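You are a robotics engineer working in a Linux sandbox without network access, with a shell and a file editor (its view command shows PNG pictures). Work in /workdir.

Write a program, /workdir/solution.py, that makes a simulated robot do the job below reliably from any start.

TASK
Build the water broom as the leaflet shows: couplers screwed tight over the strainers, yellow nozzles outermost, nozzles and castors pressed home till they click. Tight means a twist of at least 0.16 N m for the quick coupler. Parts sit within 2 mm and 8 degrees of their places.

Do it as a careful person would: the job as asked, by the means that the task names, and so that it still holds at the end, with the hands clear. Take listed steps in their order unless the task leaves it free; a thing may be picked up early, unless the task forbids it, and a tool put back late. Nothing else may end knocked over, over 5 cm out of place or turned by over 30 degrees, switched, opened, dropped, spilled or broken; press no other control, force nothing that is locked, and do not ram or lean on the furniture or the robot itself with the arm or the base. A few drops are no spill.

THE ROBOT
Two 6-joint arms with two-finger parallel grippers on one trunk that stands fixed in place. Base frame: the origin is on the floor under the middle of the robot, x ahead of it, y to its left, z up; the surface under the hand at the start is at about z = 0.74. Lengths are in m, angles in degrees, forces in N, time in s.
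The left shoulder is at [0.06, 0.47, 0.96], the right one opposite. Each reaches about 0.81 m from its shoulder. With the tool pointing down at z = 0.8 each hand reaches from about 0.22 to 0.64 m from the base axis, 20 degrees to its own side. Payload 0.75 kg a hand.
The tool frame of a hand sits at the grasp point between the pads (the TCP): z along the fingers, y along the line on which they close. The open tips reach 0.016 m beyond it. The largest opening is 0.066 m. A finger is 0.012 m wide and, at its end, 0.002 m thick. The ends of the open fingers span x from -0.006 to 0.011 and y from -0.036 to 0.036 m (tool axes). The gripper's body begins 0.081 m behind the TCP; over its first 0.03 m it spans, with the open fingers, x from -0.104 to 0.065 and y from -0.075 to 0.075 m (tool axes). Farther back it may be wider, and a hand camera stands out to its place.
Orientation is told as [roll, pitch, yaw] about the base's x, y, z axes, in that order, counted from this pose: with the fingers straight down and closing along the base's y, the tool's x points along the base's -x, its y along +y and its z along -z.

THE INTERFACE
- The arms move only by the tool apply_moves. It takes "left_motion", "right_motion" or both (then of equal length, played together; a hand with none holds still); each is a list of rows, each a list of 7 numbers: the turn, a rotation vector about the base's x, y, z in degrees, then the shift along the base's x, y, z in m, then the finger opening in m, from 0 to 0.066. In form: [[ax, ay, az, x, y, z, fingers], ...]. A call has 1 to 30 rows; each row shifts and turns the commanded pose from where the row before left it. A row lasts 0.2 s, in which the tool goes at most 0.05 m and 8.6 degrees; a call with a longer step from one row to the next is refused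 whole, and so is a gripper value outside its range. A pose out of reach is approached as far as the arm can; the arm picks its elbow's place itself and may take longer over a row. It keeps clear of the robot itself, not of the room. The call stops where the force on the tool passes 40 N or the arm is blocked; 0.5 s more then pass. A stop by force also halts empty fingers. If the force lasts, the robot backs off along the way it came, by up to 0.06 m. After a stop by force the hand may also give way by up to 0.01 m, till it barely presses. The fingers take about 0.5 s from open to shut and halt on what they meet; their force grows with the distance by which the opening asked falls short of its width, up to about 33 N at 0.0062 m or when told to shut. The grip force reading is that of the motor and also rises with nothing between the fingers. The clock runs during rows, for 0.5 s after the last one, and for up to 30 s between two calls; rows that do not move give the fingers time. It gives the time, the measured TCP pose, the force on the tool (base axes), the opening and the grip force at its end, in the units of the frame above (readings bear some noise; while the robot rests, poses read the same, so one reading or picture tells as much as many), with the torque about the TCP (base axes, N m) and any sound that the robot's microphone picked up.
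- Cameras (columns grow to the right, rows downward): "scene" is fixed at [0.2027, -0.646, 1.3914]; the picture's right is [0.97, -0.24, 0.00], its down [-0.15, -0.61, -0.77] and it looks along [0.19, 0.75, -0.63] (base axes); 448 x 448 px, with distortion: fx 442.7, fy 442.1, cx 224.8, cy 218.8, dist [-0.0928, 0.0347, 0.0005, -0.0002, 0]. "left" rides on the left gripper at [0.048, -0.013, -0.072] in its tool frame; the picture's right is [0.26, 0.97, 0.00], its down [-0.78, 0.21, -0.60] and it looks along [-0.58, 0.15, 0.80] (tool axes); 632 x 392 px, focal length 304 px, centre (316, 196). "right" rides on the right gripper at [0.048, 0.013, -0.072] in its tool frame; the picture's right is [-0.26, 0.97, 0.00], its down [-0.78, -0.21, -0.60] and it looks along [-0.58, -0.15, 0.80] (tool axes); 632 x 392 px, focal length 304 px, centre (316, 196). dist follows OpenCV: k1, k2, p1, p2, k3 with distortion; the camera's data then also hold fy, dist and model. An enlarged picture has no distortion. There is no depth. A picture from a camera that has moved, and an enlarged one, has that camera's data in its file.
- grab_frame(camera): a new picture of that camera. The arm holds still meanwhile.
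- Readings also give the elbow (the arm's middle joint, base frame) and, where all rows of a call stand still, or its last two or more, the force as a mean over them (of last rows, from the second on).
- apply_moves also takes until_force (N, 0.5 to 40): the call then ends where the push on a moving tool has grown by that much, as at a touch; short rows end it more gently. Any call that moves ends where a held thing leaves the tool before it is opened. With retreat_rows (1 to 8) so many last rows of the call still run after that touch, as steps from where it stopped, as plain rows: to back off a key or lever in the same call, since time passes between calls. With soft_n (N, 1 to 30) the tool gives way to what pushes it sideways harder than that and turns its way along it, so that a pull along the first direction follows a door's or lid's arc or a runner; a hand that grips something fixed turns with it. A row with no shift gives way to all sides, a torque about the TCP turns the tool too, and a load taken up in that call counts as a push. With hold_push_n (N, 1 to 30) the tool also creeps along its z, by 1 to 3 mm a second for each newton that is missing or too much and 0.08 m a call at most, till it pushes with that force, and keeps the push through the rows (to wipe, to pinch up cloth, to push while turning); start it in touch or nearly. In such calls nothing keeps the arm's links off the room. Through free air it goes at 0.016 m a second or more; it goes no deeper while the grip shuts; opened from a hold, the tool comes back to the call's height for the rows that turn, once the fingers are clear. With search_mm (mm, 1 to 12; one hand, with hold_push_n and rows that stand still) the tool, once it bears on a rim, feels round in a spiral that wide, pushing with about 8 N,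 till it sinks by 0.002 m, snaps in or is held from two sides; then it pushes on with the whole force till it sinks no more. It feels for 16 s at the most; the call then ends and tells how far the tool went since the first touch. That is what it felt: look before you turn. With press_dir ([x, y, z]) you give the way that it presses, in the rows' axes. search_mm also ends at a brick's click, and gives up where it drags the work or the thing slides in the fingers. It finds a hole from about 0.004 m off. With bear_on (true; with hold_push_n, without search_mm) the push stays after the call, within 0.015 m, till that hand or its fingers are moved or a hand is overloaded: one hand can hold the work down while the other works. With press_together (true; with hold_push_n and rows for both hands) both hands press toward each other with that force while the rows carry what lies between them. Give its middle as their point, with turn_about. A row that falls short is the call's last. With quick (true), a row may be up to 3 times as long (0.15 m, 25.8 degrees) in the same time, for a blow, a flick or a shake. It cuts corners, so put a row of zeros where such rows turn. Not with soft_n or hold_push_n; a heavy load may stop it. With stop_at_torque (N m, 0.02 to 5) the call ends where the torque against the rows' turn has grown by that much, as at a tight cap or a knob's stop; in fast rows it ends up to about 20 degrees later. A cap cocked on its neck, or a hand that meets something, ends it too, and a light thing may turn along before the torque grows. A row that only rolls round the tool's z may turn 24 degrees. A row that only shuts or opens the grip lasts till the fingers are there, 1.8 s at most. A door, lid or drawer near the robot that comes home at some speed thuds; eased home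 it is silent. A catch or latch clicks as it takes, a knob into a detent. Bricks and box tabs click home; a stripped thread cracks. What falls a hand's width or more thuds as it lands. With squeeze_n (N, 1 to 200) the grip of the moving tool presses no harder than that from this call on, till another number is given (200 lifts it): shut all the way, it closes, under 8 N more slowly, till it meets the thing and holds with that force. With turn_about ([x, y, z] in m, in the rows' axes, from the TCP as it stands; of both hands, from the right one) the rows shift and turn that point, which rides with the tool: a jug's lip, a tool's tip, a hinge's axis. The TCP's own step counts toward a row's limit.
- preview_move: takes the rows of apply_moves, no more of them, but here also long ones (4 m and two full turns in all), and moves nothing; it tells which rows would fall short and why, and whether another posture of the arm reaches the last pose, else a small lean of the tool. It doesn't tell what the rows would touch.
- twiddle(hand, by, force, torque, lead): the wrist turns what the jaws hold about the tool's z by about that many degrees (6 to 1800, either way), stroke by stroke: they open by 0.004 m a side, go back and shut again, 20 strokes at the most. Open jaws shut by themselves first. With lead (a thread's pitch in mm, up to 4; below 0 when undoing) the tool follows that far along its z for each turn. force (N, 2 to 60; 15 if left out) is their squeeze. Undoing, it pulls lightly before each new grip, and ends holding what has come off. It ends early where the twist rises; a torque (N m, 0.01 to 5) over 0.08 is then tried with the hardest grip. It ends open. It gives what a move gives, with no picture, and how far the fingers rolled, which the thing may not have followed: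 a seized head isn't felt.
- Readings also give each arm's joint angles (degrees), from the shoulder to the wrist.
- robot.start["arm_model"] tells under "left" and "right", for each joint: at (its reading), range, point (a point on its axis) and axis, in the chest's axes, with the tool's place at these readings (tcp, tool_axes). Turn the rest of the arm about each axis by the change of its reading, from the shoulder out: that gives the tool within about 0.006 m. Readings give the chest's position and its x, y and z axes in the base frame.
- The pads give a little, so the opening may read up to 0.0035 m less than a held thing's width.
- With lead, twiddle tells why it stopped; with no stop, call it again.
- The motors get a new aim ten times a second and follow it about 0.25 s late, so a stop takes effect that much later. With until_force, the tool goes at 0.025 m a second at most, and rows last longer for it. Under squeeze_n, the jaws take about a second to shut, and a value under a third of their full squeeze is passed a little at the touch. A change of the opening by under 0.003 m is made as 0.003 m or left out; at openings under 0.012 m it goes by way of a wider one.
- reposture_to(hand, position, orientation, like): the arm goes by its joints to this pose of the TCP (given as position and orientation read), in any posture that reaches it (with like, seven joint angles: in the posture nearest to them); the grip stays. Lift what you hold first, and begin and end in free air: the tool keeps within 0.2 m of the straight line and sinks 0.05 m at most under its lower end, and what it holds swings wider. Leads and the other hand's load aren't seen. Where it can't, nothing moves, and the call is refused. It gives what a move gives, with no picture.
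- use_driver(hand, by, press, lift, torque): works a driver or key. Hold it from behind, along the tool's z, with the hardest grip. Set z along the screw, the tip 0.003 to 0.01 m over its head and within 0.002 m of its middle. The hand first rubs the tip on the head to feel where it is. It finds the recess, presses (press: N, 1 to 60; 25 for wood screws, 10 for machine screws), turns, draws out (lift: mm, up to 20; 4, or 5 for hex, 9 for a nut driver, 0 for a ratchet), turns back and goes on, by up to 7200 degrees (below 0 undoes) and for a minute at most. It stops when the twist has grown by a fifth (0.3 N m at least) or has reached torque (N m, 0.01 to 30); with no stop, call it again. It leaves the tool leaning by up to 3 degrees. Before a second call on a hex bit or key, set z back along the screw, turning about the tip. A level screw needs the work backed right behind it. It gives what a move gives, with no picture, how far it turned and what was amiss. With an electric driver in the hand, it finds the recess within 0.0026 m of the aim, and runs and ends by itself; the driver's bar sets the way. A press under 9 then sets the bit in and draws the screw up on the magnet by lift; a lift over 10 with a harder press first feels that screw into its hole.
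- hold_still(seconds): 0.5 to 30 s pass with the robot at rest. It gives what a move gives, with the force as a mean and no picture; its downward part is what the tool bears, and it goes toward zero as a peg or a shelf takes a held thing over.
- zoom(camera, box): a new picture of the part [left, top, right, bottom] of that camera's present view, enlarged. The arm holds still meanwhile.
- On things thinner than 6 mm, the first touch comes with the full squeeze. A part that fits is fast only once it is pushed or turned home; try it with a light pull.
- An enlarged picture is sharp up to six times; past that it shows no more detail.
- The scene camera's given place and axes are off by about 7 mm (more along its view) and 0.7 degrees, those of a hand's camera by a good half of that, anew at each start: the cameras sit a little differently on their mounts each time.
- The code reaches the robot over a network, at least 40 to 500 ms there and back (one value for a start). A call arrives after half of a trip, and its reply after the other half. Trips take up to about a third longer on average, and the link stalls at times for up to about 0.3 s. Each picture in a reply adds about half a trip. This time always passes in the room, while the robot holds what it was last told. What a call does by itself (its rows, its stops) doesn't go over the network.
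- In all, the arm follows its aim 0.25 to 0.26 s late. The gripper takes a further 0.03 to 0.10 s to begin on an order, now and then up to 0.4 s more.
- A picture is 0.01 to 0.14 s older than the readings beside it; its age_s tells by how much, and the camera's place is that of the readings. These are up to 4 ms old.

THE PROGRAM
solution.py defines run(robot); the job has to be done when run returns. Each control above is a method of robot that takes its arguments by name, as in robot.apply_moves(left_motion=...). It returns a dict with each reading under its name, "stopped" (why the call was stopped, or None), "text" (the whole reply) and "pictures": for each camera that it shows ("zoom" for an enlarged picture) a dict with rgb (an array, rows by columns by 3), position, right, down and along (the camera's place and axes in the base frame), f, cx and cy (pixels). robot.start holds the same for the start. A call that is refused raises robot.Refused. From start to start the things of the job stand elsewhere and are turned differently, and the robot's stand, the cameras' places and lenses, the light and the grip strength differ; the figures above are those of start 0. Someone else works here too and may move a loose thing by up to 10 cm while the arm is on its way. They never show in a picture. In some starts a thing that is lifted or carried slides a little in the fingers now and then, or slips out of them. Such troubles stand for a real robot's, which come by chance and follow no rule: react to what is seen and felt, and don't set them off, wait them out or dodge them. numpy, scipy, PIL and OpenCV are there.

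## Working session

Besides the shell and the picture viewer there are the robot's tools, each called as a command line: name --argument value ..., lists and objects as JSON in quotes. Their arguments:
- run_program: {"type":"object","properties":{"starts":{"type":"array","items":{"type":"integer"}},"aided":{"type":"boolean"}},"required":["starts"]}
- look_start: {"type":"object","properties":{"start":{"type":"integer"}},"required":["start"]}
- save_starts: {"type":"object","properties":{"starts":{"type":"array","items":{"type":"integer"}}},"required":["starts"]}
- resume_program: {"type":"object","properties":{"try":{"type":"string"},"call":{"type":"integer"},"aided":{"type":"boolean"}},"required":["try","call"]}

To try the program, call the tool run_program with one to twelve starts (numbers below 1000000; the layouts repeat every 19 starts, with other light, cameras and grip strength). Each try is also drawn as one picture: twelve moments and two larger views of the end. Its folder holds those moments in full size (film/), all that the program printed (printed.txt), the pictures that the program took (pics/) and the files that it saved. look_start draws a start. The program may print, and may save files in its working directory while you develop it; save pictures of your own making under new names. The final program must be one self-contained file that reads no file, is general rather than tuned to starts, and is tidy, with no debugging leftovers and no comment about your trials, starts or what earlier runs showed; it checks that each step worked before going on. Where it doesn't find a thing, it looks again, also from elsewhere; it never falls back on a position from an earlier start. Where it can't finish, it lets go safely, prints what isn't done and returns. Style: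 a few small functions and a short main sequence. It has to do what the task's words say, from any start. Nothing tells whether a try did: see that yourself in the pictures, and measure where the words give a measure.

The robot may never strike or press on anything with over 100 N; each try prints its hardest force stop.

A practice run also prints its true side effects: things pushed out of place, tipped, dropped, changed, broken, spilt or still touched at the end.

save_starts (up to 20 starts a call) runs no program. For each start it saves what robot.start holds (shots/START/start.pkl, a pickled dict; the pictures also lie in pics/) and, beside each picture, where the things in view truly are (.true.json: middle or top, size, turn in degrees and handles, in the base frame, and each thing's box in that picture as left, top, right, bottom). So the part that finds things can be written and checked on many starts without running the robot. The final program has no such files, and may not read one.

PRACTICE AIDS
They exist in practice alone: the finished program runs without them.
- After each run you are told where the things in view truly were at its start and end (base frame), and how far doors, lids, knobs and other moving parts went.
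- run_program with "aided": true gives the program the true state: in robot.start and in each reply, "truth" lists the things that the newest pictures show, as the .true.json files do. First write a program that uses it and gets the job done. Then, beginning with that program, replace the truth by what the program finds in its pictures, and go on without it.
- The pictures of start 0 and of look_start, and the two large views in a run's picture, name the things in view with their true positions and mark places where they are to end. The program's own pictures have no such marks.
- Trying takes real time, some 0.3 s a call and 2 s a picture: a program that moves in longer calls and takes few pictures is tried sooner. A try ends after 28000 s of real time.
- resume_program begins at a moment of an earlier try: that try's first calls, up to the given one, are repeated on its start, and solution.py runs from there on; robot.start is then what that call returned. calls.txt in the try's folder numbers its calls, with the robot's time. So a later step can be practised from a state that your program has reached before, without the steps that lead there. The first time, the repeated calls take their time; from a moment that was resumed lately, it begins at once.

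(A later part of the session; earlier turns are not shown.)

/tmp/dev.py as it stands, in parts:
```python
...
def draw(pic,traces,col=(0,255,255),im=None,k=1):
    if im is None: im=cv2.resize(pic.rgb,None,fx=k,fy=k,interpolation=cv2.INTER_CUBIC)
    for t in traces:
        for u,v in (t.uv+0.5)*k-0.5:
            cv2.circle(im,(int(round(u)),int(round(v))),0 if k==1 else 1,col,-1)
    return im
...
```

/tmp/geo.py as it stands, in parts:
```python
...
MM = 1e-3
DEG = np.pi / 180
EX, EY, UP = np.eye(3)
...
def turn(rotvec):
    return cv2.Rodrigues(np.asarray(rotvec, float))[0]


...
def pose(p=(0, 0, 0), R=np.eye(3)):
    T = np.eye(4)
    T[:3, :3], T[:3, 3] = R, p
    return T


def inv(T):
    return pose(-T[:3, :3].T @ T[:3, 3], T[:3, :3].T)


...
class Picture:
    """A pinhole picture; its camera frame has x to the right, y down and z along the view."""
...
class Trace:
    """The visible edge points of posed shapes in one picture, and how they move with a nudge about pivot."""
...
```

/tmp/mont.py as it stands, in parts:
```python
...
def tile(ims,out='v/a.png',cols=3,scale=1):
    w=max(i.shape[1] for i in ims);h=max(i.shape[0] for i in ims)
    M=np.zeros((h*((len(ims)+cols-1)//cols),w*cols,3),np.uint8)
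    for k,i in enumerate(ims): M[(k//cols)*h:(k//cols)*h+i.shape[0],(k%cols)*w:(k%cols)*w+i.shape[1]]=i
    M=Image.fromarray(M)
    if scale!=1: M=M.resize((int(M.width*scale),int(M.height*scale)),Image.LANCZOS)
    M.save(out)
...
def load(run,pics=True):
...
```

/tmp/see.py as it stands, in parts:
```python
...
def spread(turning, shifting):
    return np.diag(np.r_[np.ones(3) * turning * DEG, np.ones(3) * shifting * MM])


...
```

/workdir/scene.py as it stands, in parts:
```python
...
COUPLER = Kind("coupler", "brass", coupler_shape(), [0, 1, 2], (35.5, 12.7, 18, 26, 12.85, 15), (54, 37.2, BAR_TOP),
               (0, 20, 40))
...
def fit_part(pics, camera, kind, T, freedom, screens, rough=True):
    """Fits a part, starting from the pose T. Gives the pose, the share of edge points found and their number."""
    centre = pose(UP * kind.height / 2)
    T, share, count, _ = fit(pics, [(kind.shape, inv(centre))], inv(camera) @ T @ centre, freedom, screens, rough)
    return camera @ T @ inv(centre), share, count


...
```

```bash
cd /workdir; grep -v "  spot\|  go " runs/025_start4/say.txt | cut -c1-210 | head -130
```

```text
[3 6] bench left 0.85556215 879 [564.2  -7.5   7.6]
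[12 20] bench right 0.8978228 837 [-16.4   3.1   4.2]
[33 52] checkpoint 0
[33 52] move strainer [-248.4  -54.    12.1] [-0. -0.  1.] left tilt 57 direct True merit 2.0
[37 64]   look strainer 1.12 [-1.6  0.7 -0.  -1.3  1.  -1.2] at [-249.5  -52.8    0.9] [-0.   0.1 10. ] bench True 0.83 403 1 [ 0.  -0.2 -0.4 -2.9 -2.7  0.3]
[39 68]   settled [ 0.7 -0.3  1.1  1.1  0.4 -0.5] [-1.7  0.   0.1]
[40 69]   width 12.2 want 13.4
[43 70]   inhand 0.93 [ 0.7  0.8 -1.1  0.2 -0.7 -1.1] w 12.2 bench True 0.79 402 1 [-0.1  0.3  0.1  0.1 -0.2  0.4]
[46 76]   inhand 1.07 [-0.2 -1.3  0.3 -0.2  0.2  1.4] w 11.9 bench True 0.7 350 12 [ 0.2 -0.3  0.3  0.3 -0.5 -1.3]
[46 76]   foot [ 3.  -1.9  7.3] lean 2.8 [-0.2 -0.7  0. ]
[47 78]   aligned [-0.2  0.9 -1.9 -0.2 -0.4 -0.1]
[48 82]    TEXT the left tool went since the first touch: [0.0001, -0.0001, -0.0096]
[48 82]    TEXT stopped in row 10 (left hand): it sank and bears again, or is held from two sides; the commanded pose is now t
[50 82]   inhand 1.02 [ 0.1  1.6 -0.2  0.3 -0.1 -0.3] w 11.9 bench True 0.76 358 1 [ 0.2  0.1 -0.1 -0.4  0.3  0.2]
[50 82]   foot [  0.9  -0.5 -11.1] lean 0.3 [-2.1  1.8  3.2]
[53 86]   look strainer 1.16 [ 0.  -0.8  0.   0.6  0.3 -0.5] at [ 1.5 27.9 33.2] [-0.2  0.  10. ] bench True 0.74 447 1 [-0.1 -0.5 -0.1 -0.4 -0.  -1.1]
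[53 86] checkpoint 1
[53 86] move strainer [ -58.  -262.4    9.8] [-0. -0.  1.] right tilt 57 direct True merit 2.01
[57 100]   look strainer 1.11 [ 0.1  0.3  0.   0.1 -0.6  0.1] at [ -57.9 -262.9   -0.1] [ 0.  -0.1 10. ] bench True 0.85 485 1 [-1.   0.5  1.  -1.7  0.6 -0.2]
[59 104]   settled [ 0.4  0.1  0.9 -0.1 -0.6 -0.5] [-1.8  0.2  0.4]
[60 105]   width 11.9 want 13.4
[63 107]   inhand 0.85 [ 0.4  0.6 -0.6  0.1  0.2 -1.8] w 11.9 bench True 0.78 449 1 [ 0.2 -0.  -0.3 -0.1  1.6 -0.6]
[66 111]   inhand 1.03 [-0.1  0.4  0.2  0.5  0.1 -0.9] w 11.9 bench True 0.73 536 1 [ 0.1 -0.2 -0.1 -0.7 -0.8 -1.8]
[66 111]   foot [-2.7  0.1  2.6] lean 0.8 [ 2.8  1.1 -0.3]
[70 118]   aligned [-0.6  0.7  1.6 -0.8  0.3  0.4]
[71 125]    TEXT the right tool went since the first touch: [-0.004, -0.0023, -0.0108]
[71 125]    TEXT stopped in row 10 (right hand): it sank and bears again, or is held from two sides; the commanded pose is now 
[73 125]   inhand 1.08 [ 0.  -0.4 -0.  -0.2 -0.   0.3] w 11.9 bench True 0.75 500 1 [-0.   0.6  0.1  1.2 -0.4  0.2]
[73 125]   foot [ -0.6  -0.4 -10.5] lean 3.0 [-1.  -0.3  2.8]
[76 129]   look strainer 1.11 [-2.5  0.5 -0.   0.7 -0.3 -0.1] at [  0.1 -28.8  34.2] [-0.1 -0.1 10. ] bench True 0.77 583 1 [-0.  -0.2  0.   0.3  0.2 -0.5]
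[76 129] checkpoint 2
[76 129] move strainer [-74.3 240.3   9.6] [-0. -0.  1.] left tilt 25 direct True merit 2.1
[80 140]   look strainer 1.11 [ 0.3 -0.4 -0.   0.3  1.9  0.7] at [-74.  242.4   0.3] [-0.1 -0.2 10. ] bench False 0.83 103 1 [-0.1 -0.2  0.3 -0.4 -2.1  0.7]
[82 145]   settled [-0.3  0.1  0.1 -0.3 -0.3  0.4] [ 0.9 -1.   0.4]
[83 146]   width 11.9 want 13.4
[86 147]   inhand 0.97 [-0.1  0.6  0.   1.8 -0.3 -1. ] w 11.9 bench False 0.87 50 1 [-0.1 -0.1  0.2 -0.4 -1.4 -0.6]
[89 152]   inhand 0.96 [ 0.3  0.2 -0.1  0.  -0.   0.2] w 11.9 bench True 0.73 681 1 [-0.3 -0.2 -0.1  0.7  0.7 -0.1]
[89 152]   foot [-1.   1.   7.7] lean 2.9 [-0.8 -0.1  0.2]
[92 158]   aligned [-0.3 -0.6  0.1 -0.5  0.6 -0.8]
[93 167]    TEXT the left tool went since the first touch: [-0.0028, 0.0021, -0.0109]
[93 167]    TEXT stopped in row 10 (left hand): it sank and bears again, or is held from two sides; the commanded pose is now t
[95 167]   inhand 0.93 [-0.2  0.1  0.1 -0.1  0.   0. ] w 11.9 bench True 0.78 291 1 [ 0.2 -0.4 -0.  -0.2  0.  -0.3]
[95 167]   foot [  0.9  -0.2 -11.2] lean 1.8 [ 0.9 -2.1  0.7]
[98 170]   look strainer 1.07 [-0.4  1.7 -0.  -0.5  0.1 -0.7] at [ 0.4 84.2 32.8] [-0.  0. 10.] bench True 0.74 652 1 [-0.1 -0.1  0.1 -1.   0.  -0.2]
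[98 170] checkpoint 3
[98 170] move strainer [-48.6  24.2   9.4] [-0.  0.  1.] right tilt 25 direct True merit 2.05
[102 182]   look strainer 1.06 [ 1.5  0.   0.   0.3  0.9 -0.4] at [-48.3  25.   -1.1] [-0.1 -0.1 10. ] bench True 0.84 416 1 [ 0.5 -0.1  0.2  0.4  0.4 -0.9]
[104 186]   settled [-1.  -0.1 -0.6 -0.5 -0.6  1. ] [-1.   0.1  0.1]
[105 187]   width 11.9 want 13.4
[108 188]   inhand 0.94 [ 0.2  0.5 -0.1 -0.6  0.3 -0.8] w 11.9 bench True 0.89 367 1 [-0.6 -0.4 -0.5 -0.5  0.8 -0.1]
[111 192]   inhand 1.0 [-0.2 -0.7  0.1 -0.5 -0.2  0.8] w 11.9 bench True 0.76 676 1 [-0.1 -0.2 -0.1 -0.3  0.3  0.2]
[111 192]   foot [ 0.9  3.1 19.1] lean 1.4 [-0.7 -1.6  0.3]
[114 197]   aligned [ 0.2 -0.1 -0.7  0.   0.2  0.5]
[115 203]    TEXT the right tool went since the first touch: [-0.0028, -0.0014, -0.0108]
[115 203]    TEXT stopped in row 10 (right hand): it sank and bears again, or is held from two sides; the commanded pose is now 
[117 203]   inhand 0.99 [-0.2  0.8  0.1  0.6  0.3 -0.8] w 11.9 bench True 0.81 292 1 [-0.1 -0.6  0.  -0.5  0.   0.2]
[117 203]   foot [ -0.1   0.4 -10.5] lean 1.0 [-0.6 -0.3  2.6]
[120 207]   look strainer 1.12 [-0.8  0.5 -0.   0.2  0.  -0.4] at [  0.1 -83.8  33.9] [-0.  0. 10.] bench True 0.75 457 1 [-0.1  0.1 -0.  -0.2  0.3 -0.4]
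[120 207] checkpoint 4
[120 207] move coupler [-210.1 -231.8   11.9] [1.  0.1 0. ] right tilt 62 direct True merit 2.54
[123 212]   look coupler 0.93 [16.3  1.   0.3 -0.3  0.8  0.1] at [-228.  -232.4   11.5] [10.   0.7  0.3] bench False 0.96 104 1 [-0.1  0.4 -0.1 -0.5 -0.4  1.7]
[125 217]   settled [ 0.5  0.8 -1.9 -0.8  0.6 -0.2] [-0.5 -0.7 -1.3]
[126 218]   width 25.1 want 25.7
[129 220]   inhand 1.0 [ 0.4 -0.6  0.1 -0.3  0.3 -0.1] w 25.1 bench False 0.97 61 1 [-0.  -0.  -0.2 -0.  -0.5 -0. ]
[132 226]   inhand 0.98 [ 0.3 -0.3 -0.   0.1 -0.  -0.1] w 25.1 bench True 0.81 458 1 [-0.1 -0.4  0.1 -0.1  0.   0.5]
[132 226]   foot [-1.7  0.7 -2.5] lean 0.7 [-1.3 -0.4 -1.7]
[136 233]   aligned [ 0.4 -0.1 -0.2  1.   0.4 -0.2]
[137 251]    TEXT the right tool went since the first touch: [-0.0018, -0.0009, -0.0003]
[138 252]    TEXT stopped in row 3 (right hand): the force on the tool changed by as much as was asked; the commanded pose now l
[140 252]   inhand 0.99 [ 2.9  0.9 -1.6 -0.4 -1.3 -0.1] w 24.8 bench True 0.72 500 1 [-0.1  1.7  0.1  2.2  0.3 -1.1]
[140 252]   foot [  0.1   0.3 -15.4] lean 1.0 [2.1 2.  1.8]
[143 256]   look coupler 0.96 [-0.5  0.5 -0.   0.7  0.6 -0.6] at [ 0.8 29.  38. ] [-0.1 -0.  10. ] bench True 0.69 536 12 [ 0.2 -1.8  0.2 -1.1  0.6 -0.2]
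[143 256] spin left tilt 42 -92 4 door -16 turns 3.15
[147 270]   look coupler 0.98 [-0.1 -0.6 -0.5  0.4 -0.2 -0.2] at [ 0.4 27.9 37.8] [-0.1  0.  10. ] bench True 0.72 853 1 [-0.2 -0.7 -0.1 -0.7 -0.1 -1. ]
[150 279]   stroke 0 w 24.8 twist 0.03 [-3.6  1.3  2.8] [ -4. -20.   1.] [-0.3  1.8  0.3  0.2 -0.5 -0.5]
[154 290]   stroke 1 w 24.1 twist 0.07 [-3.6  1.7  1.7] [-22. -18.   6.] [-0.3  2.1  0.4  1.7 -2.6  5.4]
[158 302]   stroke 2 w 24.4 twist 0.07 [-4.3  1.4  1.1] [ -2. -17.   5.] [-0.1  2.3 -0.1  1.  -0.6  0.1]
[162 313]   stroke 3 w 24.4 twist 0.09 [-4.7  2.4  2.1] [ -2. -16.   7.] [-0.3  2.2 -0.1  1.5 -0.4 -0.2]
[166 324]   stroke 4 w 24.8 twist 0.09 [-2.9  0.4 -0.4] [ -6. -21.   7.] [ 0.2  2.5  0.3  0.3  1.5 -2.9]
[169 333]   stroke 5 w 24.8 twist 0.06 [-4.9  2.1  1.4] [-10. -18.   4.] [-0.3  2.8  0.   1.  -1.6  0.5]
[171 342]   stroke 6 w 24.1 twist 0.1 [-5.4  2.7  0.4] [-10. -12.   8.] [-0.2  3.  -0.1  0.9 -1.4 -1. ]
[173 350]   stroke 7 w 24.4 twist 0.06 [-4.7  1.8  0.9] [  7. -13.   4.] [-0.4  2.7 -0.   1.6 -1.8  0.3]
[176 360]   stroke 8 w 24.8 twist 0.04 [-3.4  0.9  1. ] [ -5. -15.   3.] [-0.2  2.4 -0.1  1.4 -1.5  0.7]
[180 371]   stroke 9 w 24.8 twist 0.11 [-5.   2.1  0.9] [ -8. -12.   8.] [ 0.2  2.8  0.4  0.4  1.  -2.3]
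[182 379]   stroke 10 w 24.8 twist 0.16 [-4.8  3.   1. ] [ -7. -13.  14.] [ 0.2  2.5  0.4  0.4  0.1 -0.9]
[184 387]   stroke 11 w 25.1 twist 0.23 [-4.9  3.6  1.6] [  2. -10.  21.] [ 0.1  2.6  0.5  0.   0.1 -1.5]
[186 395]   stroke 12 w 25.1 twist 0.26 [-5.3  2.4  0.9] [ 3. -3. 23.] [ 0.   2.7  0.7  0.1  0.2 -1.6]
[189 400]   look coupler 0.91 [-0.   0.2  0.9  0.1  0.1 -4.4] at [ 0.5 28.  33.4] [ 0.  0. 10.] bench True 0.64 853 12 [ 0.   0.7  0.4  0.  -1.2  0.9]
[189 400] tighten left tilt 46 -72 -52 door -64 start -60 corner -179.72784174498565
[192 407]   look coupler 0.9 [ 0.3  0.2  0.2  0.  -0.1 -0.1] at [ 0.5 27.9 33.2] [ 0. -0. 10.] bench True 0.75 685 1 [ 0.4 -0.2  0.3  0.7 -0.3  0. ]
[197 416]   hex friction 0.06 w 27.1 twist 0.01
[198 416]   hex -62 w 27.1 twist 0.09 [ 1.  -1.9 -0.2] [ 0.3  0.1 -0.  -1.   1.2 -0.4]
[199 417]   hex -65 w 26.7 twist 0.15 [-0.6 -1.4  0.8] [-0.1  0.6  0.5 -1.   1.8 -0.9]
[200 418]   hex -67 w 26.7 twist 0.13 [-2.8  0.9  1.7] [-0.1  0.6  0.3 -1.1  2.4 -0.9]
[201 419]   hex -70 w 26.4 twist 0.11 [-4.   2.4  1.8] [-0.   0.9  0.  -1.1  2.8 -0.8]
[202 420]   hex -72 w 26.1 twist 0.06 [-4.5  2.6  1.2] [ 0.   0.5  0.2 -1.   2.7 -0.8]
[203 420]   hex -75 w 25.7 twist 0.03 [-3.3  3.5  0.8] [ 0.2  0.8 -0.2 -0.8  3.1 -0.7]
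[204 421]   hex -77 w 25.4 twist 0.02 [-5.1  3.9  3.1] [ 0.2  0.6  0.1 -0.6  2.8 -0.8]
[205 424] spin left tilt 42 -92 4 door -16 turns 0.6
[208 429]   look coupler 0.9 [-0.3  0.9 -0.3 -2.1 -1.  -1. ] at [-1.5 27.  32.3] [ 0.2  0.  10. ] bench True 0.7 836 5 [-0.1  0.2  0.1 -0.1 -0.8  0.1]
[211 439]   stroke 0 w 25.1 twist 0.27 [-3.3  1.5  0.2] [ 4. -3. 24.] [-0.3  3.   0.8  2.2  2.3 -0.2]
[213 447]   stroke 1 w 25.1 twist 0.26 [-4.5  3.1  2.1] [  3. -11.  22.] [-0.3  3.   0.5  2.4  2.   1.4]
[217 458]   stroke 2 w 25.1 twist 0.23 [-3.8  1.4  3.4] [ 2. -6. 21.] [-0.3  2.3  0.4  2.2 -0.5  0.4]
[220 463]   look coupler 0.93 [-0.1  0.2  0.2  2.4  0.9  1.2] at [ 0.9 27.9 33.4] [ 0.  0. 10.] bench True 0.63 826 12 [-0.  -0.3  0.1 -0.3  0.9 -0.4]
[220 463] tighten left tilt 46 -72 -52 door -64 start -60 corner -179.58241096344412
[223 470]   look coupler 0.91 [ 0.3  0.3  0.1 -0.2 -0.1 -0.2] at [ 0.7 27.8 33.3] [ 0.1 -0.1 10. ] bench True 0.76 690 1 [ 0.4  0.   0.2  0.7  0.2 -0.1]
[230 481]   hex friction 0.04 w 27.1 twist -0.13
[231 482]   hex -62 w 27.1 twist 0.21 [-4.2  2.2  0.6] [-0.1  0.3 -0.2 -0.5  1.2 -0.4]
[232 483]   hex -65 w 26.7 twist 0.21 [-4.3  2.5  1.2] [-0.2  0.3  0.2 -0.3  0.8 -0.6]
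[233 484]   hex -67 w 26.7 twist 0.19 [-3.3  1.5  0.9] [-0.2  0.6  0.2 -0.5  1.3 -0.5]
[234 485]   hex -70 w 26.4 twist 0.14 [-3.2  2.3  0.1] [ 0.1  0.4 -0.1 -0.3  0.8 -0.5]
[235 486]   hex -72 w 26.1 twist 0.08 [-3.1  1.8  0.7] [-0.1 -0.  -0.4 -0.2  1.  -0.5]
[236 486]   hex -75 w 25.7 twist 0.03 [-3.9  3.   0.8] [-0.1  0.3 -0.3 -0.1  1.2 -0.5]
[237 487]   hex -77 w 25.4 twist 0.05 [-3.1  3.1  0.1] [ 0.1  0.5 -0.1  0.   1.  -0.3]
[238 490] spin left tilt 42 -92 4 door -16 turns 0.62
[241 495]   look coupler 0.92 [-0.1  0.2 -0.3 -0.1  0.1  0.3] at [ 0.6 27.9 33.6] [ 0.  0. 10.] bench True 0.72 815 1 [-0.1 -0.   0.2 -0.3 -0.2  0.2]
[245 506]   stroke 0 w 22.4 twist 0.35 [ 0.7 -5.2 -0.3] [ -5. -26.  33.] [-0.5  1.7 -0.1 -3.2 -9.  -1.5]
[248 515]   stroke 1 w 25.1 twist 0.25 [-4.8  2.3  1.4] [-1. -6. 23.] [-0.1  3.3  0.2  0.2  0.3 -1.6]
[252 526]   stroke 2 w 25.1 twist 0.28 [-5.5  2.4  2. ] [ 0.  0. 25.] [-0.2  2.7  0.4 -0.1 -0.1 -0.8]
[255 531]   look coupler 0.92 [-0.   0.2  0.1  0.  -0.3  0.2] at [ 0.6 27.6 33.8] [ 0.  0. 10.] bench True 0.75 844 1 [-0.1 -0.  -0.1 -0.2 -0.6 -0.2]
[255 531] tighten left tilt 46 -72 -52 door -64 start -60 corner -179.7303303665599
[258 537]   look coupler 0.88 [ 0.2  0.   0.3 -0.  -0.3 -0.4] at [ 0.6 27.2 33.4] [ 0. -0. 10.] bench True 0.74 714 1 [ 0.3 -0.2  0.2  0.2 -0.8 -0. ]
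[265 548]   hex friction 0.01 w 27.1 twist 0.03
[266 549]   hex -62 w 27.1 twist 0.18 [-3.   1.   0.3] [ 0.2  0.5  0.2 -1.1  1.7 -1.7]
[267 550]   hex -65 w 26.7 twist 0.16 [-2.4  0.9 -0.1] [ 0.3  0.5  0.2 -1.5  2.3 -1.7]
[268 550]   hex -67 w 26.7 twist 0.17 [-2.6  1.9  2.3] [ 0.2  0.3  0.4 -1.6  2.6 -1.7]
[269 551]   hex -70 w 26.4 twist 0.2 [-5.   3.3  1.7] [ 0.3  0.7  0.1 -1.2  2.3 -1.9]
[270 552]   hex -72 w 26.1 twist 0.13 [-5.   3.2  1.1] [ 0.2  0.4  0.3 -1.3  2.7 -2. ]
[271 553]   hex -75 w 25.7 twist 0.1 [-2.9  2.6  0.4] [ 0.5  0.6  0.  -1.4  3.2 -1.8]
[272 554]   hex -77 w 25.1 twist -0.12 [-5.2  3.8  1.1] [ 0.3  0.5 -0.1 -1.   3.4 -1.9]
```

```bash
cd /workdir && export OMP_NUM_THREADS=1 OPENBLAS_NUM_THREADS=1 && cat > ov2.py <<'E'
import sys
from dev import *
from scene import *
L={e[2]['n']:e for e in load('025_start4',False)}
out=[]
for n in (189,192):
    r=L[n][2]; p=r['pictures']['zoom']; p['rgb']=cv2.imdecode(p['jpg'],1); pic=Picture(p)
    tool,q,mount=r['arms']['left'][:3]; C=tool@mount
    print([t for t in r['truth'] if t['name']=='quick coupler' and t['centre'][2]>0.78], np.arctan2(tool[1,2],tool[0,2])/DEG)
    out.append(np.ascontiguousarray(p['rgb'][::-1,::-1]))
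    for roll in (0,30):
        T=pose(np.array([0.5,28,33.3])*MM,turn(UP*roll*DEG))
        T,share,count=fit_part([pic],C,COUPLER,T,spread(2,2),[])
        print(n,roll,share,count,np.arctan2(T[1,0],T[0,0])/DEG)
        out.append(draw(pic,[Trace(pic,[(COUPLER.shape,inv(C)@T)],np.zeros(3),[])]))
tile(out,cols=3,scale=0.9)
E
python3 ov2.py; sed -n 1,30p dev.py
```

```text
[{'name': 'quick coupler', 'centre': [0.55, 0.023, 0.792], 'size': [0.026, 0.028, 0.036], 'yaw': -120.0, 'tilt': 0, 'foot_top_z': [0.774, 0.81]}] -15.26392605775019
189 0 0.71217185 404 0.2563550492761259
189 30 0.5980078 408 29.944395587982925
[{'name': 'quick coupler', 'centre': [0.55, 0.023, 0.792], 'size': [0.026, 0.028, 0.036], 'yaw': -120.0, 'tilt': 0, 'foot_top_z': [0.774, 0.81]}] -65.5298954146316
192 0 0.70578307 375 0.4742965946842913
192 30 0.5080322 403 29.5908804968691
from geo import *
from mont import *
import pickle
from scipy.optimize import least_squares
np.set_printoptions(linewidth=200,suppress=True,precision=2)
R0=np.diag([-1.,1,-1])
def readpose(r,h): return pose(r[h+'_position'],Rotation.from_euler('xyz',r[h+'_orientation'],degrees=True).as_matrix()@R0)
def draw(pic,traces,col=(0,255,255),im=None,k=1):
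    if im is None: im=cv2.resize(pic.rgb,None,fx=k,fy=k,interpolation=cv2.INTER_CUBIC)
    for t in traces:
        for u,v in (t.uv+0.5)*k-0.5:
            cv2.circle(im,(int(round(u)),int(round(v))),0 if k==1 else 1,col,-1)
    return im
def fit(pics,things,T,spread,screens=(),coarse=True,reaches=(6,3,3)):
    """things posed relative to T (in camera frame)"""
    x=np.zeros(6)
    def tr(p): 
        Tn=nudged(T,x); return Trace(p,[(s,Tn@A) for s,A in things],Tn[:3,3],screens)
    if coarse:
        t=tr(pics[0])
        if len(t.uv)<10: return T,0,[t]
        x=search(t,spread)
    for r in reaches:
        ts=[tr(p) for p in pics]; ts=[t for t in ts if len(t.uv)]
        if not ts: return T,0,[]
        d,sc,H=polish(ts,spread,x,r); x=x+d
    return nudged(T,x),sc,[tr(p) for p in pics]
def calibrate(build,par,views,free,iters=4,reach=4,pw=1.0):
    """views: dicts with pics, T, screens, spread, args (one per pic). Refines shape parameters and poses together."""
    from scipy.spatial import cKDTree
```

View /workdir/v/a.png

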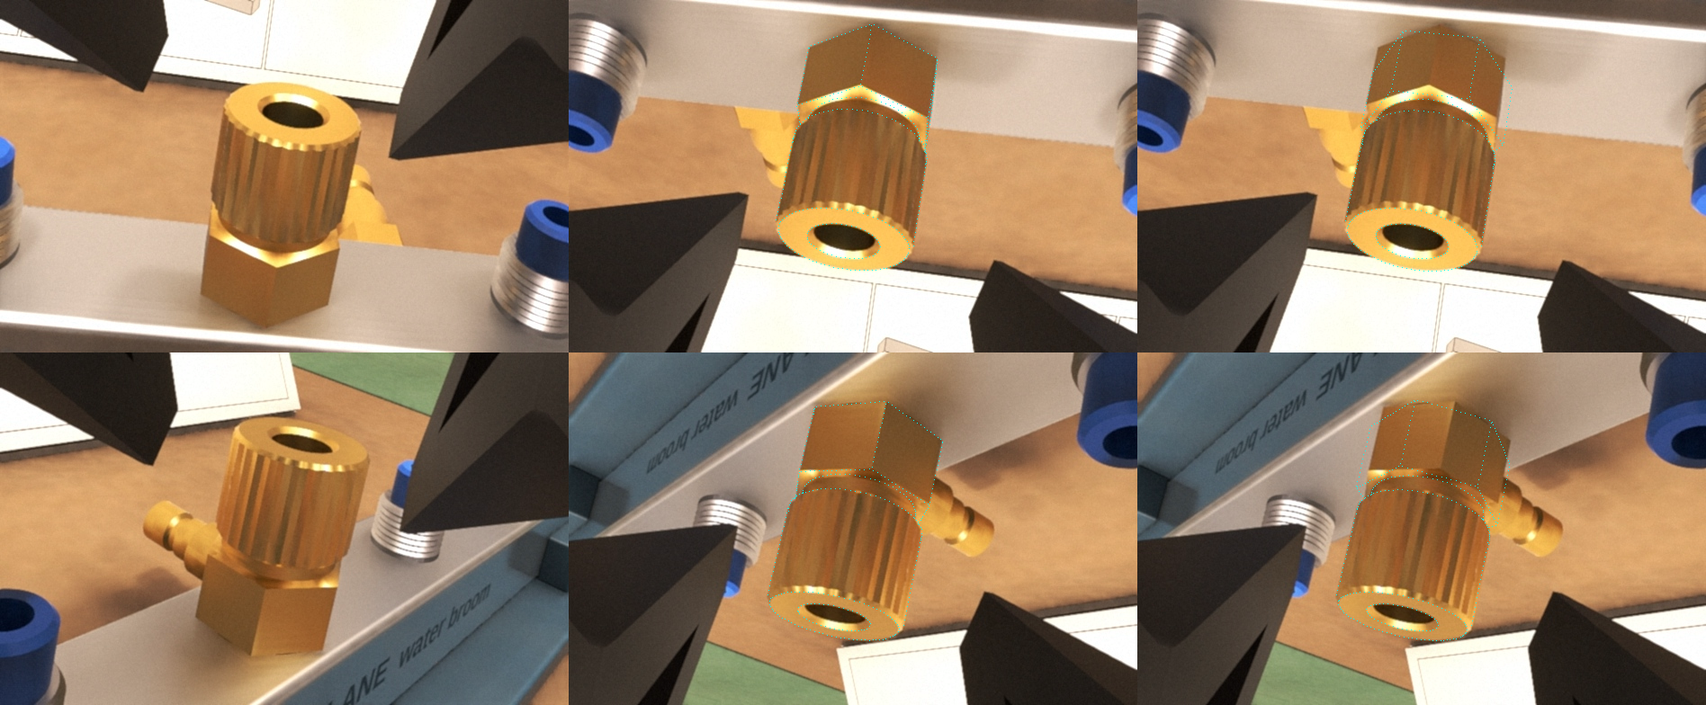

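```bash
cd /workdir && ls && wc -l *.py | tail -60 && cat mk.sh && cat main.py && cat work.py
```

```text
an1.py
an2.py
an3.py
an4.py
an5.py
an6.py
an7.py
an8.py
arm.py
b.txt
ba.py
bak3
barcal.py
barcal2.py
barcal3.pkl
barcal3.py
barviews.pkl
build.py
dev.py
e1.py
e2.py
e3.py
e4.py
e5.py
e6.py
e7.py
fing.py
geo.py
k1.py
k2.py
k3.py
lay.py
lib0.py
lib1.py
main.py
mk.sh
models.py
mont.py
ov1.py
ov2.py
partcal.py
partcal2.py
partcal3.py
partviews.pkl
partviews2.pkl
pics
plan.py
r1.txt
r4.txt
rec.py
reg1.py
reg2.py
reg_011_start1.pkl
reg_011_start4.pkl
runs
scene.py
see.py
shots
show.py
solution.py
start0
t1.pkl
t1.py
t10.py
t11.py
t12.py
t2.pkl
t2.py
t3.py
t4.py
t5.py
t6.py
t7.py
t8.py
t9.py
task.py
top.py
v
work.py
zooms.pkl
    17 an3.py
    20 an4.py
    21 an5.py
    18 an6.py
    14 an7.py
    16 an8.py
   229 arm.py
    33 ba.py
    44 barcal.py
    29 barcal2.py
    40 barcal3.py
     7 build.py
    58 dev.py
    34 e1.py
    16 e2.py
    20 e3.py
    19 e4.py
    17 e5.py
    34 e6.py
    41 e7.py
    28 fing.py
   286 geo.py
    24 k1.py
    10 k2.py
    13 k3.py
    15 lay.py
    22 lib0.py
    71 lib1.py
    31 main.py
   115 models.py
    42 mont.py
    16 ov1.py
    16 ov2.py
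    60 partcal.py
    10 partcal2.py
    21 partcal3.py
   259 plan.py
    42 rec.py
    29 reg1.py
    25 reg2.py
   211 scene.py
    75 see.py
    13 show.py
  1686 solution.py
    16 t1.py
    23 t10.py
    20 t11.py
     9 t12.py
    23 t2.py
    17 t3.py
    13 t4.py
    17 t5.py
    33 t6.py
    37 t7.py
    17 t8.py
    18 t9.py
   122 task.py
    22 top.py
   319 work.py
  4592 total
#!/bin/bash
cd /workdir && python3 build.py geo.py models.py see.py arm.py scene.py plan.py task.py work.py rec.py "$@" && python3 -c "import ast;ast.parse(open('solution.py').read())"
def steps(job):
    """The leaflet's steps in order, each a kind of part and its place along the bar. The ports nearest to the
    robot's middle come first, so that a hand can come in from the free side."""
    middle = np.mean([arm.root[1, 3] for arm in job.arms])
    ports = sorted(PORTS, key=lambda y: abs(y * MM - middle))
    return ([(STRAINER, y) for y in ports] + [(COUPLER, y) for y in ports]
            + [(YELLOW if y in (PORTS[0], PORTS[-1]) else GREEN, y) for y in ports]
            + [(SPACER, y) for y in PINS] + [(CASTOR, y) for y in PINS])


def run(robot):
    job = begin(robot, RESUME)
    to_do = steps(job)
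    try:
        if not RESUME:
            job.find_bench()
            job.hunt(KINDS)
            job.to_do = steps(job)
        to_do = job.to_do
        while to_do:
            checkpoint(job, 16 - len(to_do))
            job.mount(*to_do[0])
            to_do.pop(0)
    except (Stuck, robot.Refused) as why:
        say('STUCK', why)
        print(f"Stopped: {why}. Not done:", ", ".join(f"{kind.name} at {y:.0f} mm" for kind, y in to_do))
    job.stand_clear()
    say('END', len(to_do), REC.time, 'cpu', time.process_time())


RESUME = None
from task import *


# ---------------------------------------------------------------- handling the parts

FAIR = 0.72
PITCH, TURNS, TIGHT = 1.41 * MM, 3.15, 0.28
PUSHES = 8, 15, 21, 27, 33


def tolerance(turning, shifting, rising=None):
    return np.r_[np.array([1, 1, 3]) * turning * DEG, np.array([shifting, shifting, rising or shifting]) * MM]


def offset(T, seat):
    """How far beside and above seat a part at T is, and how much it leans against it."""
    return np.linalg.norm((T - seat)[:2, 3]), T[2, 3] - seat[2, 3], angle(T[:3, 2], seat[:3, 2])


def back_off(arm, opening):
    arm.follow([opening] + arm.line(arm.tool @ pose(-UP * BACK_OFF), 0.01), rest=True, onward=True)


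def push_home(arm, T, point):
    """Presses harder and harder at T till there is a click, and tells whether there was."""
    before = arm.clicks
    for force in PUSHES:
        arm.bear(T, point, force)
        say('  push', force, np.array(arm.reply[arm.hand + '_force']), gap(arm.tool, T) * U6, arm.reply.get('heard'))
        if arm.clicks > before:
            break
    arm.bear(T, point, 0)
    return arm.clicks > before


class Job(Survey):
    def look_at(self, arm, part):
        """The evidence for a part near its last known place, and its pose."""
        kind, view = part.kind, View(arm, self.parts)
        pic = arm.enlarged(view.pic, part.centre, 0.6 * kind.height + 0.012)
        rolls = kind.rolls if kind is COUPLER else [0]
        score, T = view.locate(pic, part, [part.T @ pose(R=turn(UP * a)) for a in rolls], spread(4, 4), np.inf)
        say('  look', kind.name, round(float(score), 2), gap(T, part.T) * U6, 'at', T[:3, 3] * 1e3, T[:3, 2] * 10, 'bench', view.sure, round(float(view.share), 2), view.count, view.moved[0], view.moved[1] * U6)
        if score < LIKELY and not part.seated:
            anew, _, pose_ = recognise(pic, arm.camera, [kind], support(part.centre), arm.table, view.free(pic), view.screens())
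            say('  anew', round(float(anew), 2), pose_ is not None and gap(pose_, part.T) * U6)
            if anew > score + 0.05:
                return anew, pose_
        return score, T

    def inspect(self, arm, point=None):
        """Sees where the camera is and how the held part lies in the fingers. Gives the evidence for that."""
        part, kind = arm.held, arm.held.kind
        if arm.width < kind.girth:
            arm.held = None
            self.forget(part, arm.tool[:3, 3], (part.centre + arm.tool[:3, 3]) / 2)
            raise Mishap(f"the {kind.name} slipped out of the fingers")
        view = View(arm, self.parts)
        middle, radius = apply(arm.tool @ arm.grip, UP * kind.height / 2), 0.5 * kind.height + 0.008
        if point is not None:
            middle, radius = (middle + point) / 2, radius + np.linalg.norm(middle - point) / 2
        pic = arm.enlarged(view.pic, middle, radius)
        slides = [shifted(about(UP * 0.008, EY * a * DEG), np.array([x, 0, z]) * MM)
                  for a, x, z in itertools.product((0, -20, 20), (0, -6, 6), (0, -6, 6))]
        freedom = np.kron(np.eye(2), inv(arm.mount)[:3, :3]) * np.r_[np.array([1.5, 6, 1.5]) * DEG, 3 * MM, 0.7 * MM, 3 * MM]
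        score, T = view.locate(pic, part, [arm.tool @ slide @ arm.grip for slide in slides], freedom, FAIR)
        say('  inhand', round(float(score), 2), gap(inv(arm.tool) @ T, arm.grip) * U6, 'w', round(arm.width * 1e3, 1), 'bench', view.sure, round(float(view.share), 2), view.count, view.moved[0], view.moved[1] * U6)
        if score > POSSIBLE:
            arm.grip = inv(arm.tool) @ T
        if point is not None:
            view.refine(pic)
        return score

    def pick(self, move, least):
        """Takes a part, once it is seen from close by with the evidence least."""
        part, grasp = move.part, move.grasp
        arm, kind, planned = grasp.arm, part.kind, part.T
        part.failed.append(planned @ grasp.G)
        self.go(arm, planned @ grasp.G @ pose(-UP * BACK_OFF), grasp.opening)
        score, part.T = self.look_at(arm, part)
        if score < least:
            part.T = planned
            self.forget(part)
            raise Mishap(f"the {kind.name} is no longer where it was")
        goal = (part.T if kind is CASTOR else frame(part.T[:3, 3], part.T[:3, 2], planned[:3, 0])) @ grasp.G
        part.score, change = max(score, part.score), gap(goal, planned @ grasp.G)
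        if np.linalg.norm(change[:3]) > 15 * DEG or np.linalg.norm(change[3:]) > 0.008:
            part.failed.pop()
            raise Mishap(f"the {kind.name} lies otherwise than it was seen")
        arm.follow(arm.line(goal, 0.008), rest=True)
        arm.settle(goal, tolerance(3, 1.2), 3)
        say('  settled', gap(goal, arm.tool) * U6, np.array(arm.reply[arm.hand + '_force']))
        if np.linalg.norm(gap(goal, arm.tool)[3:]) < 4 * MM:
            arm.follow([0.0])
        say('  width', round(arm.width * 1e3, 1), 'want', round(2e3 * kind.girth, 1))
        if not -3.8 * MM < arm.width - 2 * kind.girth < 1.2 * MM:
            back_off(arm, grasp.opening)
            raise Mishap(f"the fingers did not get hold of the {kind.name}")
        arm.held, arm.grip = part, inv(arm.tool) @ part.T
        arm.grip[1, 3] -= apply(arm.grip, UP * kind.grip)[1]
        arm.follow(arm.line(shifted(arm.tool, UP * 0.03), 0.01))
        if self.inspect(arm) < POSSIBLE:
            raise Mishap(f"the {kind.name} lies badly in the fingers")
        part.failed.clear()

    def let_go(self, arm):
        part = arm.held
        part.T, arm.held = arm.tool @ arm.grip, None
        back_off(arm, 2 * part.kind.girth + 9 * MM)

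    def put_down(self, arm, planner):
        """Leaves the held part at a free place from which it can be taken well."""
        part = arm.held
        worth, _, T = planner.rest(part, [Grasp(9, arm, 0, inv(arm.grip), 0)])
        if T is None:
            raise Stuck(f"there is no place to put the {part.kind.name} down")
        say('put down', part.kind.name, T[:3, 3] * 1e3, T[:3, 2], round(worth, 2))
        self.go(arm, shifted(T, UP * 0.02) @ inv(arm.grip))
        self.inspect(arm)
        arm.settle(shifted(T, UP * 0.006) @ inv(arm.grip), tolerance(2, 2), 2)
        arm.follow(arm.line(shifted(T, -UP * 0.002) @ inv(arm.grip), 0.003), rest=True)
        say('  down', gap(arm.tool @ arm.grip, T) * U6, np.array(arm.reply[arm.hand + '_force']))
        self.let_go(arm)

    def insert(self, arm, planner):
        """Sets the held part into or over what takes it. Gives the pose that it has when it is home."""
        kind, obstacles = arm.held.kind, planner.round_seat(planner.others(arm.held))
        worth, seat = setting(arm, kind, inv(arm.grip), seatings(kind, planner.y, 5), obstacles)
        if worth < -3.5:
            raise Mishap(f"the {kind.name} cannot be fitted as it lies in the fingers")
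        mouth = shifted(seat, UP * (kind.mouth - kind.home))
        self.go(arm, shifted(mouth, UP * 0.012) @ inv(arm.grip))
        for _ in range(8):
            if self.inspect(arm, mouth[:3, 3] - UP * 0.004) < POSSIBLE:
                break
            aside, above, lean = offset(arm.tool @ arm.grip, mouth)
            say('  foot', ((arm.tool @ arm.grip) - mouth)[:3, 3] * 1e3, 'lean', round(lean / DEG, 1), np.array(arm.reply[arm.hand + '_force']))
            if aside < 4 * MM and above < 0.7 * (kind.rest - kind.mouth):
                return seat
            if aside > 3 * MM or above > -2 * MM:
                if above < 1.5 * MM:
                    arm.follow(arm.line(shifted(arm.tool, UP * (5 * MM - above)), 0.005))
                above = 3 * MM
            goal = shifted(mouth, UP * above) @ inv(arm.grip)
            arm.settle(goal, tolerance(1.5, 1, 1.5), 4)
            say('  aligned', gap(goal, arm.tool) * U6)
            if aside < 9 * MM and lean < 8 * DEG:
                arm.seek()
        raise Mishap(f"the {kind.name} did not go onto its seat")

    def check_seat(self, arm, part, seat, level):
        """Looks whether a part that was let go sits on its seat, at most 2 mm over the height level."""
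        score, T = self.look_at(arm, part)
        aside, above, lean = offset(T, seat)
        if score < POSSIBLE:
            self.forget(part)
            raise Mishap(f"the {part.kind.name} is not on its seat")
        if aside > 3 * MM or T[2, 3] > level + 2 * MM or lean > 8 * DEG:
            part.T = T
            raise Mishap(f"the {part.kind.name} does not sit right")
        part.T, part.seated = frame(seat[:3, 3] + UP * max(above, 0), UP, T[:3, 0]), True

    def click(self, arm, seat, before):
        """Presses the held part home, in the grip and, if that will not do, with the shut fingers on its top."""
        part, T = arm.held, arm.tool @ arm.grip
        T = frame(np.r_[T[:2, 3], seat[2, 3]], UP, T[:3, 0])
        clicked = arm.clicks > before or push_home(arm, T @ inv(arm.grip), T[:3, 3])
        self.let_go(arm)
        if not clicked:
            self.check_seat(arm, part, seat, part.kind.rest)
        part.T, part.seated = seat, True
        axes = arm.tool[:3, :3]
        for _ in range(3):
            if clicked:
                score, T = self.look_at(arm, part)
                if score < FAIR or offset(T, seat)[1] < 2.5 * MM:
                    return
            top = apply(seat, (3 * MM * (part.kind is CASTOR), 0, part.kind.height))
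            T = pose(top - 2 * MM * unit(axes[:, 2] * [1, 1, 0]), axes) @ pose(-np.array([6, 0, 16]) * MM)
            self.go(arm, shifted(T, UP * 0.02), 0.0)
            View(arm, self.parts)
            arm.settle(shifted(T, UP * (part.kind.rest - part.kind.home + 3 * MM)), tolerance(2, 1, 1.5))
            clicked = push_home(arm, T, top) or clicked
            arm.follow(arm.line(shifted(T, UP * 0.015), 0.01) + [0.04] + [arm.joints(T @ pose(-UP * BACK_OFF))], True, True)
        if not clicked:
            raise Stuck(f"the {part.kind.name} did not click home")

    def sweeps(self, part, height, depth, ease):
        obstacles = Obstacles([p for p in self.parts if p.distance(part.centre) > 0.01])
        return list(sweeps(self.arms, np.r_[part.T[:2, 3], height], depth, ease, obstacles))

    def see_coupler(self, arm, part):
        score, T = self.look_at(arm, part)
        if score < POSSIBLE or offset(T, part.T)[0] > 6 * MM:
            raise Mishap("the coupler is not seen on its port")
        part.T = frame(T[:3, 3], UP, T[:3, 0])

    def enter(self, sweep, part, azimuth):
        """Brings the open fingers round a coupler."""
        arm = sweep.arm
        self.go(arm, sweep.at(sweep.door) @ pose(-UP * BACK_OFF), TURNING_OPENING)
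        self.see_coupler(arm, part)
        sweep.point = np.r_[part.T[:2, 3], sweep.point[2]]
        arm.follow(arm.line(sweep.at(sweep.door), 0.008) + sweep.path(sweep.door, azimuth), rest=True)

    def leave(self, sweep, azimuth):
        arm, door = sweep.arm, sweep.at(sweep.door)
        arm.follow([TURNING_OPENING] + sweep.path(azimuth, sweep.door) + arm.line(door @ pose(-UP * BACK_OFF), 0.01, door),
                   rest=True, onward=True)

    def spin(self, part, turns):
        """Turns a coupler clockwise by its sleeve, stroke by stroke; at the thread's end the fingers slip."""
        sweep = max(self.sweeps(part, min(part.T[2, 3], COUPLER.rest) + 0.0245, DEPTHS[0], 4.5), default=None,
                    key=lambda s: min(s.hi - s.lo, 130) - abs(s.tilt - 42) + 15 * (not s.arm.parked))
        if sweep is None or sweep.hi - sweep.lo < 20:
            raise Stuck("there is no room to turn the coupler")
        arm, span = sweep.arm, min(sweep.hi - sweep.lo, 120)
        start = (sweep.hi + sweep.lo + span) / 2
        say('spin', arm.hand, 'tilt', sweep.tilt, sweep.lo, sweep.hi, 'door', sweep.door, 'turns', round(turns, 2))
        self.enter(sweep, part, start)
        for stroke in range(int(np.ceil(turns * 360 / (span - 2)))):
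            if stroke:
                arm.follow([TURNING_OPENING] + sweep.path(start - span, start), rest=True, onward=True)
            arm.settle(sweep.at(start), tolerance(2, 1.5), 2)
            arm.follow([0.0] + sweep.path(start, start - span, 1.5 * MM), onward=True)
            say('  stroke', stroke, 'w', round(arm.width * 1e3, 1), 'twist', round(arm.twist(sweep.point), 2), np.array(arm.reply[arm.hand + '_force']), np.array(arm.reply[arm.hand + '_torque']) * 100, gap(arm.tool, sweep.at(start - span)) * U6)
        self.leave(sweep, start - span)
        self.see_coupler(arm, part)

    def tighten(self, part):
        """Takes a coupler by two flats of its hexagon and turns it on. Tells whether it took the full twist."""
        corners = np.arctan2(part.T[1, 0], part.T[0, 0]) / DEG + np.arange(-300, 301, 60)
        options = [(late / 16 + abs(s.tilt - 48) / 15 + abs(a - s.door) / 100 + 0.7 * s.arm.parked
                    - min(s.arm.ease(s.at(a - late - 6)), 10) / 5, s, a - late)
                   for s in self.sweeps(part, 0.0435, DEPTHS[1], 2) for a in corners for late in (0, 6, 12, 18, 24)
                   if s.lo + 10 <= a - late <= s.hi]
        if not options:
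            raise Stuck("there is no room to tighten the coupler")
        _, sweep, start = min(options, key=lambda o: o[0])
        arm = sweep.arm
        say('tighten', arm.hand, 'tilt', sweep.tilt, sweep.lo, sweep.hi, 'door', sweep.door, 'start', round(start), 'corner', corners[5])
        self.enter(sweep, part, start)
        arm.follow(sweep.path(start, start - 7), onward=True)
        friction = arm.twist(sweep.point)
        arm.follow(sweep.path(start - 7, start), rest=True)
        arm.settle(sweep.at(start), tolerance(1.5, 1.2), 3)
        arm.follow([0.0], onward=True)
        say('  hex', 'friction', round(friction, 2), 'w', round(arm.width * 1e3, 1), 'twist', round(arm.twist(sweep.point), 2))
        for azimuth in start - 2.5 * np.arange(1, 8):
            arm.follow(sweep.path(azimuth + 2.5, azimuth), onward=True)
            twist = arm.twist(sweep.point) - friction
            say('  hex', round(azimuth), 'w', round(arm.width * 1e3, 1), 'twist', round(twist, 2), np.array(arm.reply[arm.hand + '_force']), gap(arm.tool, sweep.at(azimuth)) * U6)
            if twist > TIGHT:
                break
        self.leave(sweep, azimuth)
        return twist > TIGHT

    def screw(self, part):
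        turns = TURNS
        for _ in range(6):
            try:
                self.spin(part, turns)
                left = (part.T[2, 3] - COUPLER.home) / PITCH
                if left < 0.8 and self.tighten(part):
                    part.T[2, 3] = COUPLER.home
                    return
                turns = np.clip(left + 0.3, 0.6, TURNS)
            except Mishap as mishap:
                print(f"{mishap}; trying again")
        raise Stuck("the coupler could not be screwed tight")

    def attempt(self, kind, y, least):
        """Makes one move toward fitting a part of the kind at y, and tells whether the part is fitted now."""
        planner = Planner(self.arms, self.parts, kind, y)
        for arm in self.arms:
            if arm.held:
                self.put_down(arm, planner)
        if self.hints or not any(p.kind is kind and not p.seated and p.score > LIKELY for p in self.parts):
            self.hunt([kind])
        move = planner.best()
        if move is None or move.merit < -4.5:
            raise Mishap(f"no {kind.name} was found that can be taken")
        part, arm = move.part, move.grasp.arm
        say('move', part.kind.name, part.centre * 1e3, part.T[:3, 2], arm.hand, 'tilt', round(move.grasp.tilt / DEG), 'direct', move.direct, 'merit', round(move.merit, 2))
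        self.pick(move, least)
        if not move.direct:
            return False
        clicks = arm.clicks
        seat = self.insert(arm, planner)
        if kind in (YELLOW, GREEN, CASTOR):
            self.click(arm, seat, clicks)
            return True
        self.let_go(arm)
        self.check_seat(arm, part, seat, kind.rest)
        if kind is COUPLER:
            self.screw(part)
        return True

    def mount(self, kind, y):
        for tries in range(14):
            try:
                if self.attempt(kind, y, max(FAIR - 0.025 * tries, POSSIBLE)):
                    return
            except Mishap as mishap:
                say('MISHAP', mishap)
                print(f"{mishap}; trying again")
        raise Stuck(f"a {kind.name} could not be fitted")

    def stand_clear(self):
        """Puts down what is held and takes both hands away."""
        for arm in self.arms:
            if arm.held:
                try:
                    self.put_down(arm, Planner(self.arms, self.parts, None, 0))
                except Stuck as why:
                    print(why)
        for arm in self.arms:
            if not arm.parked:
                self.park(arm)
```

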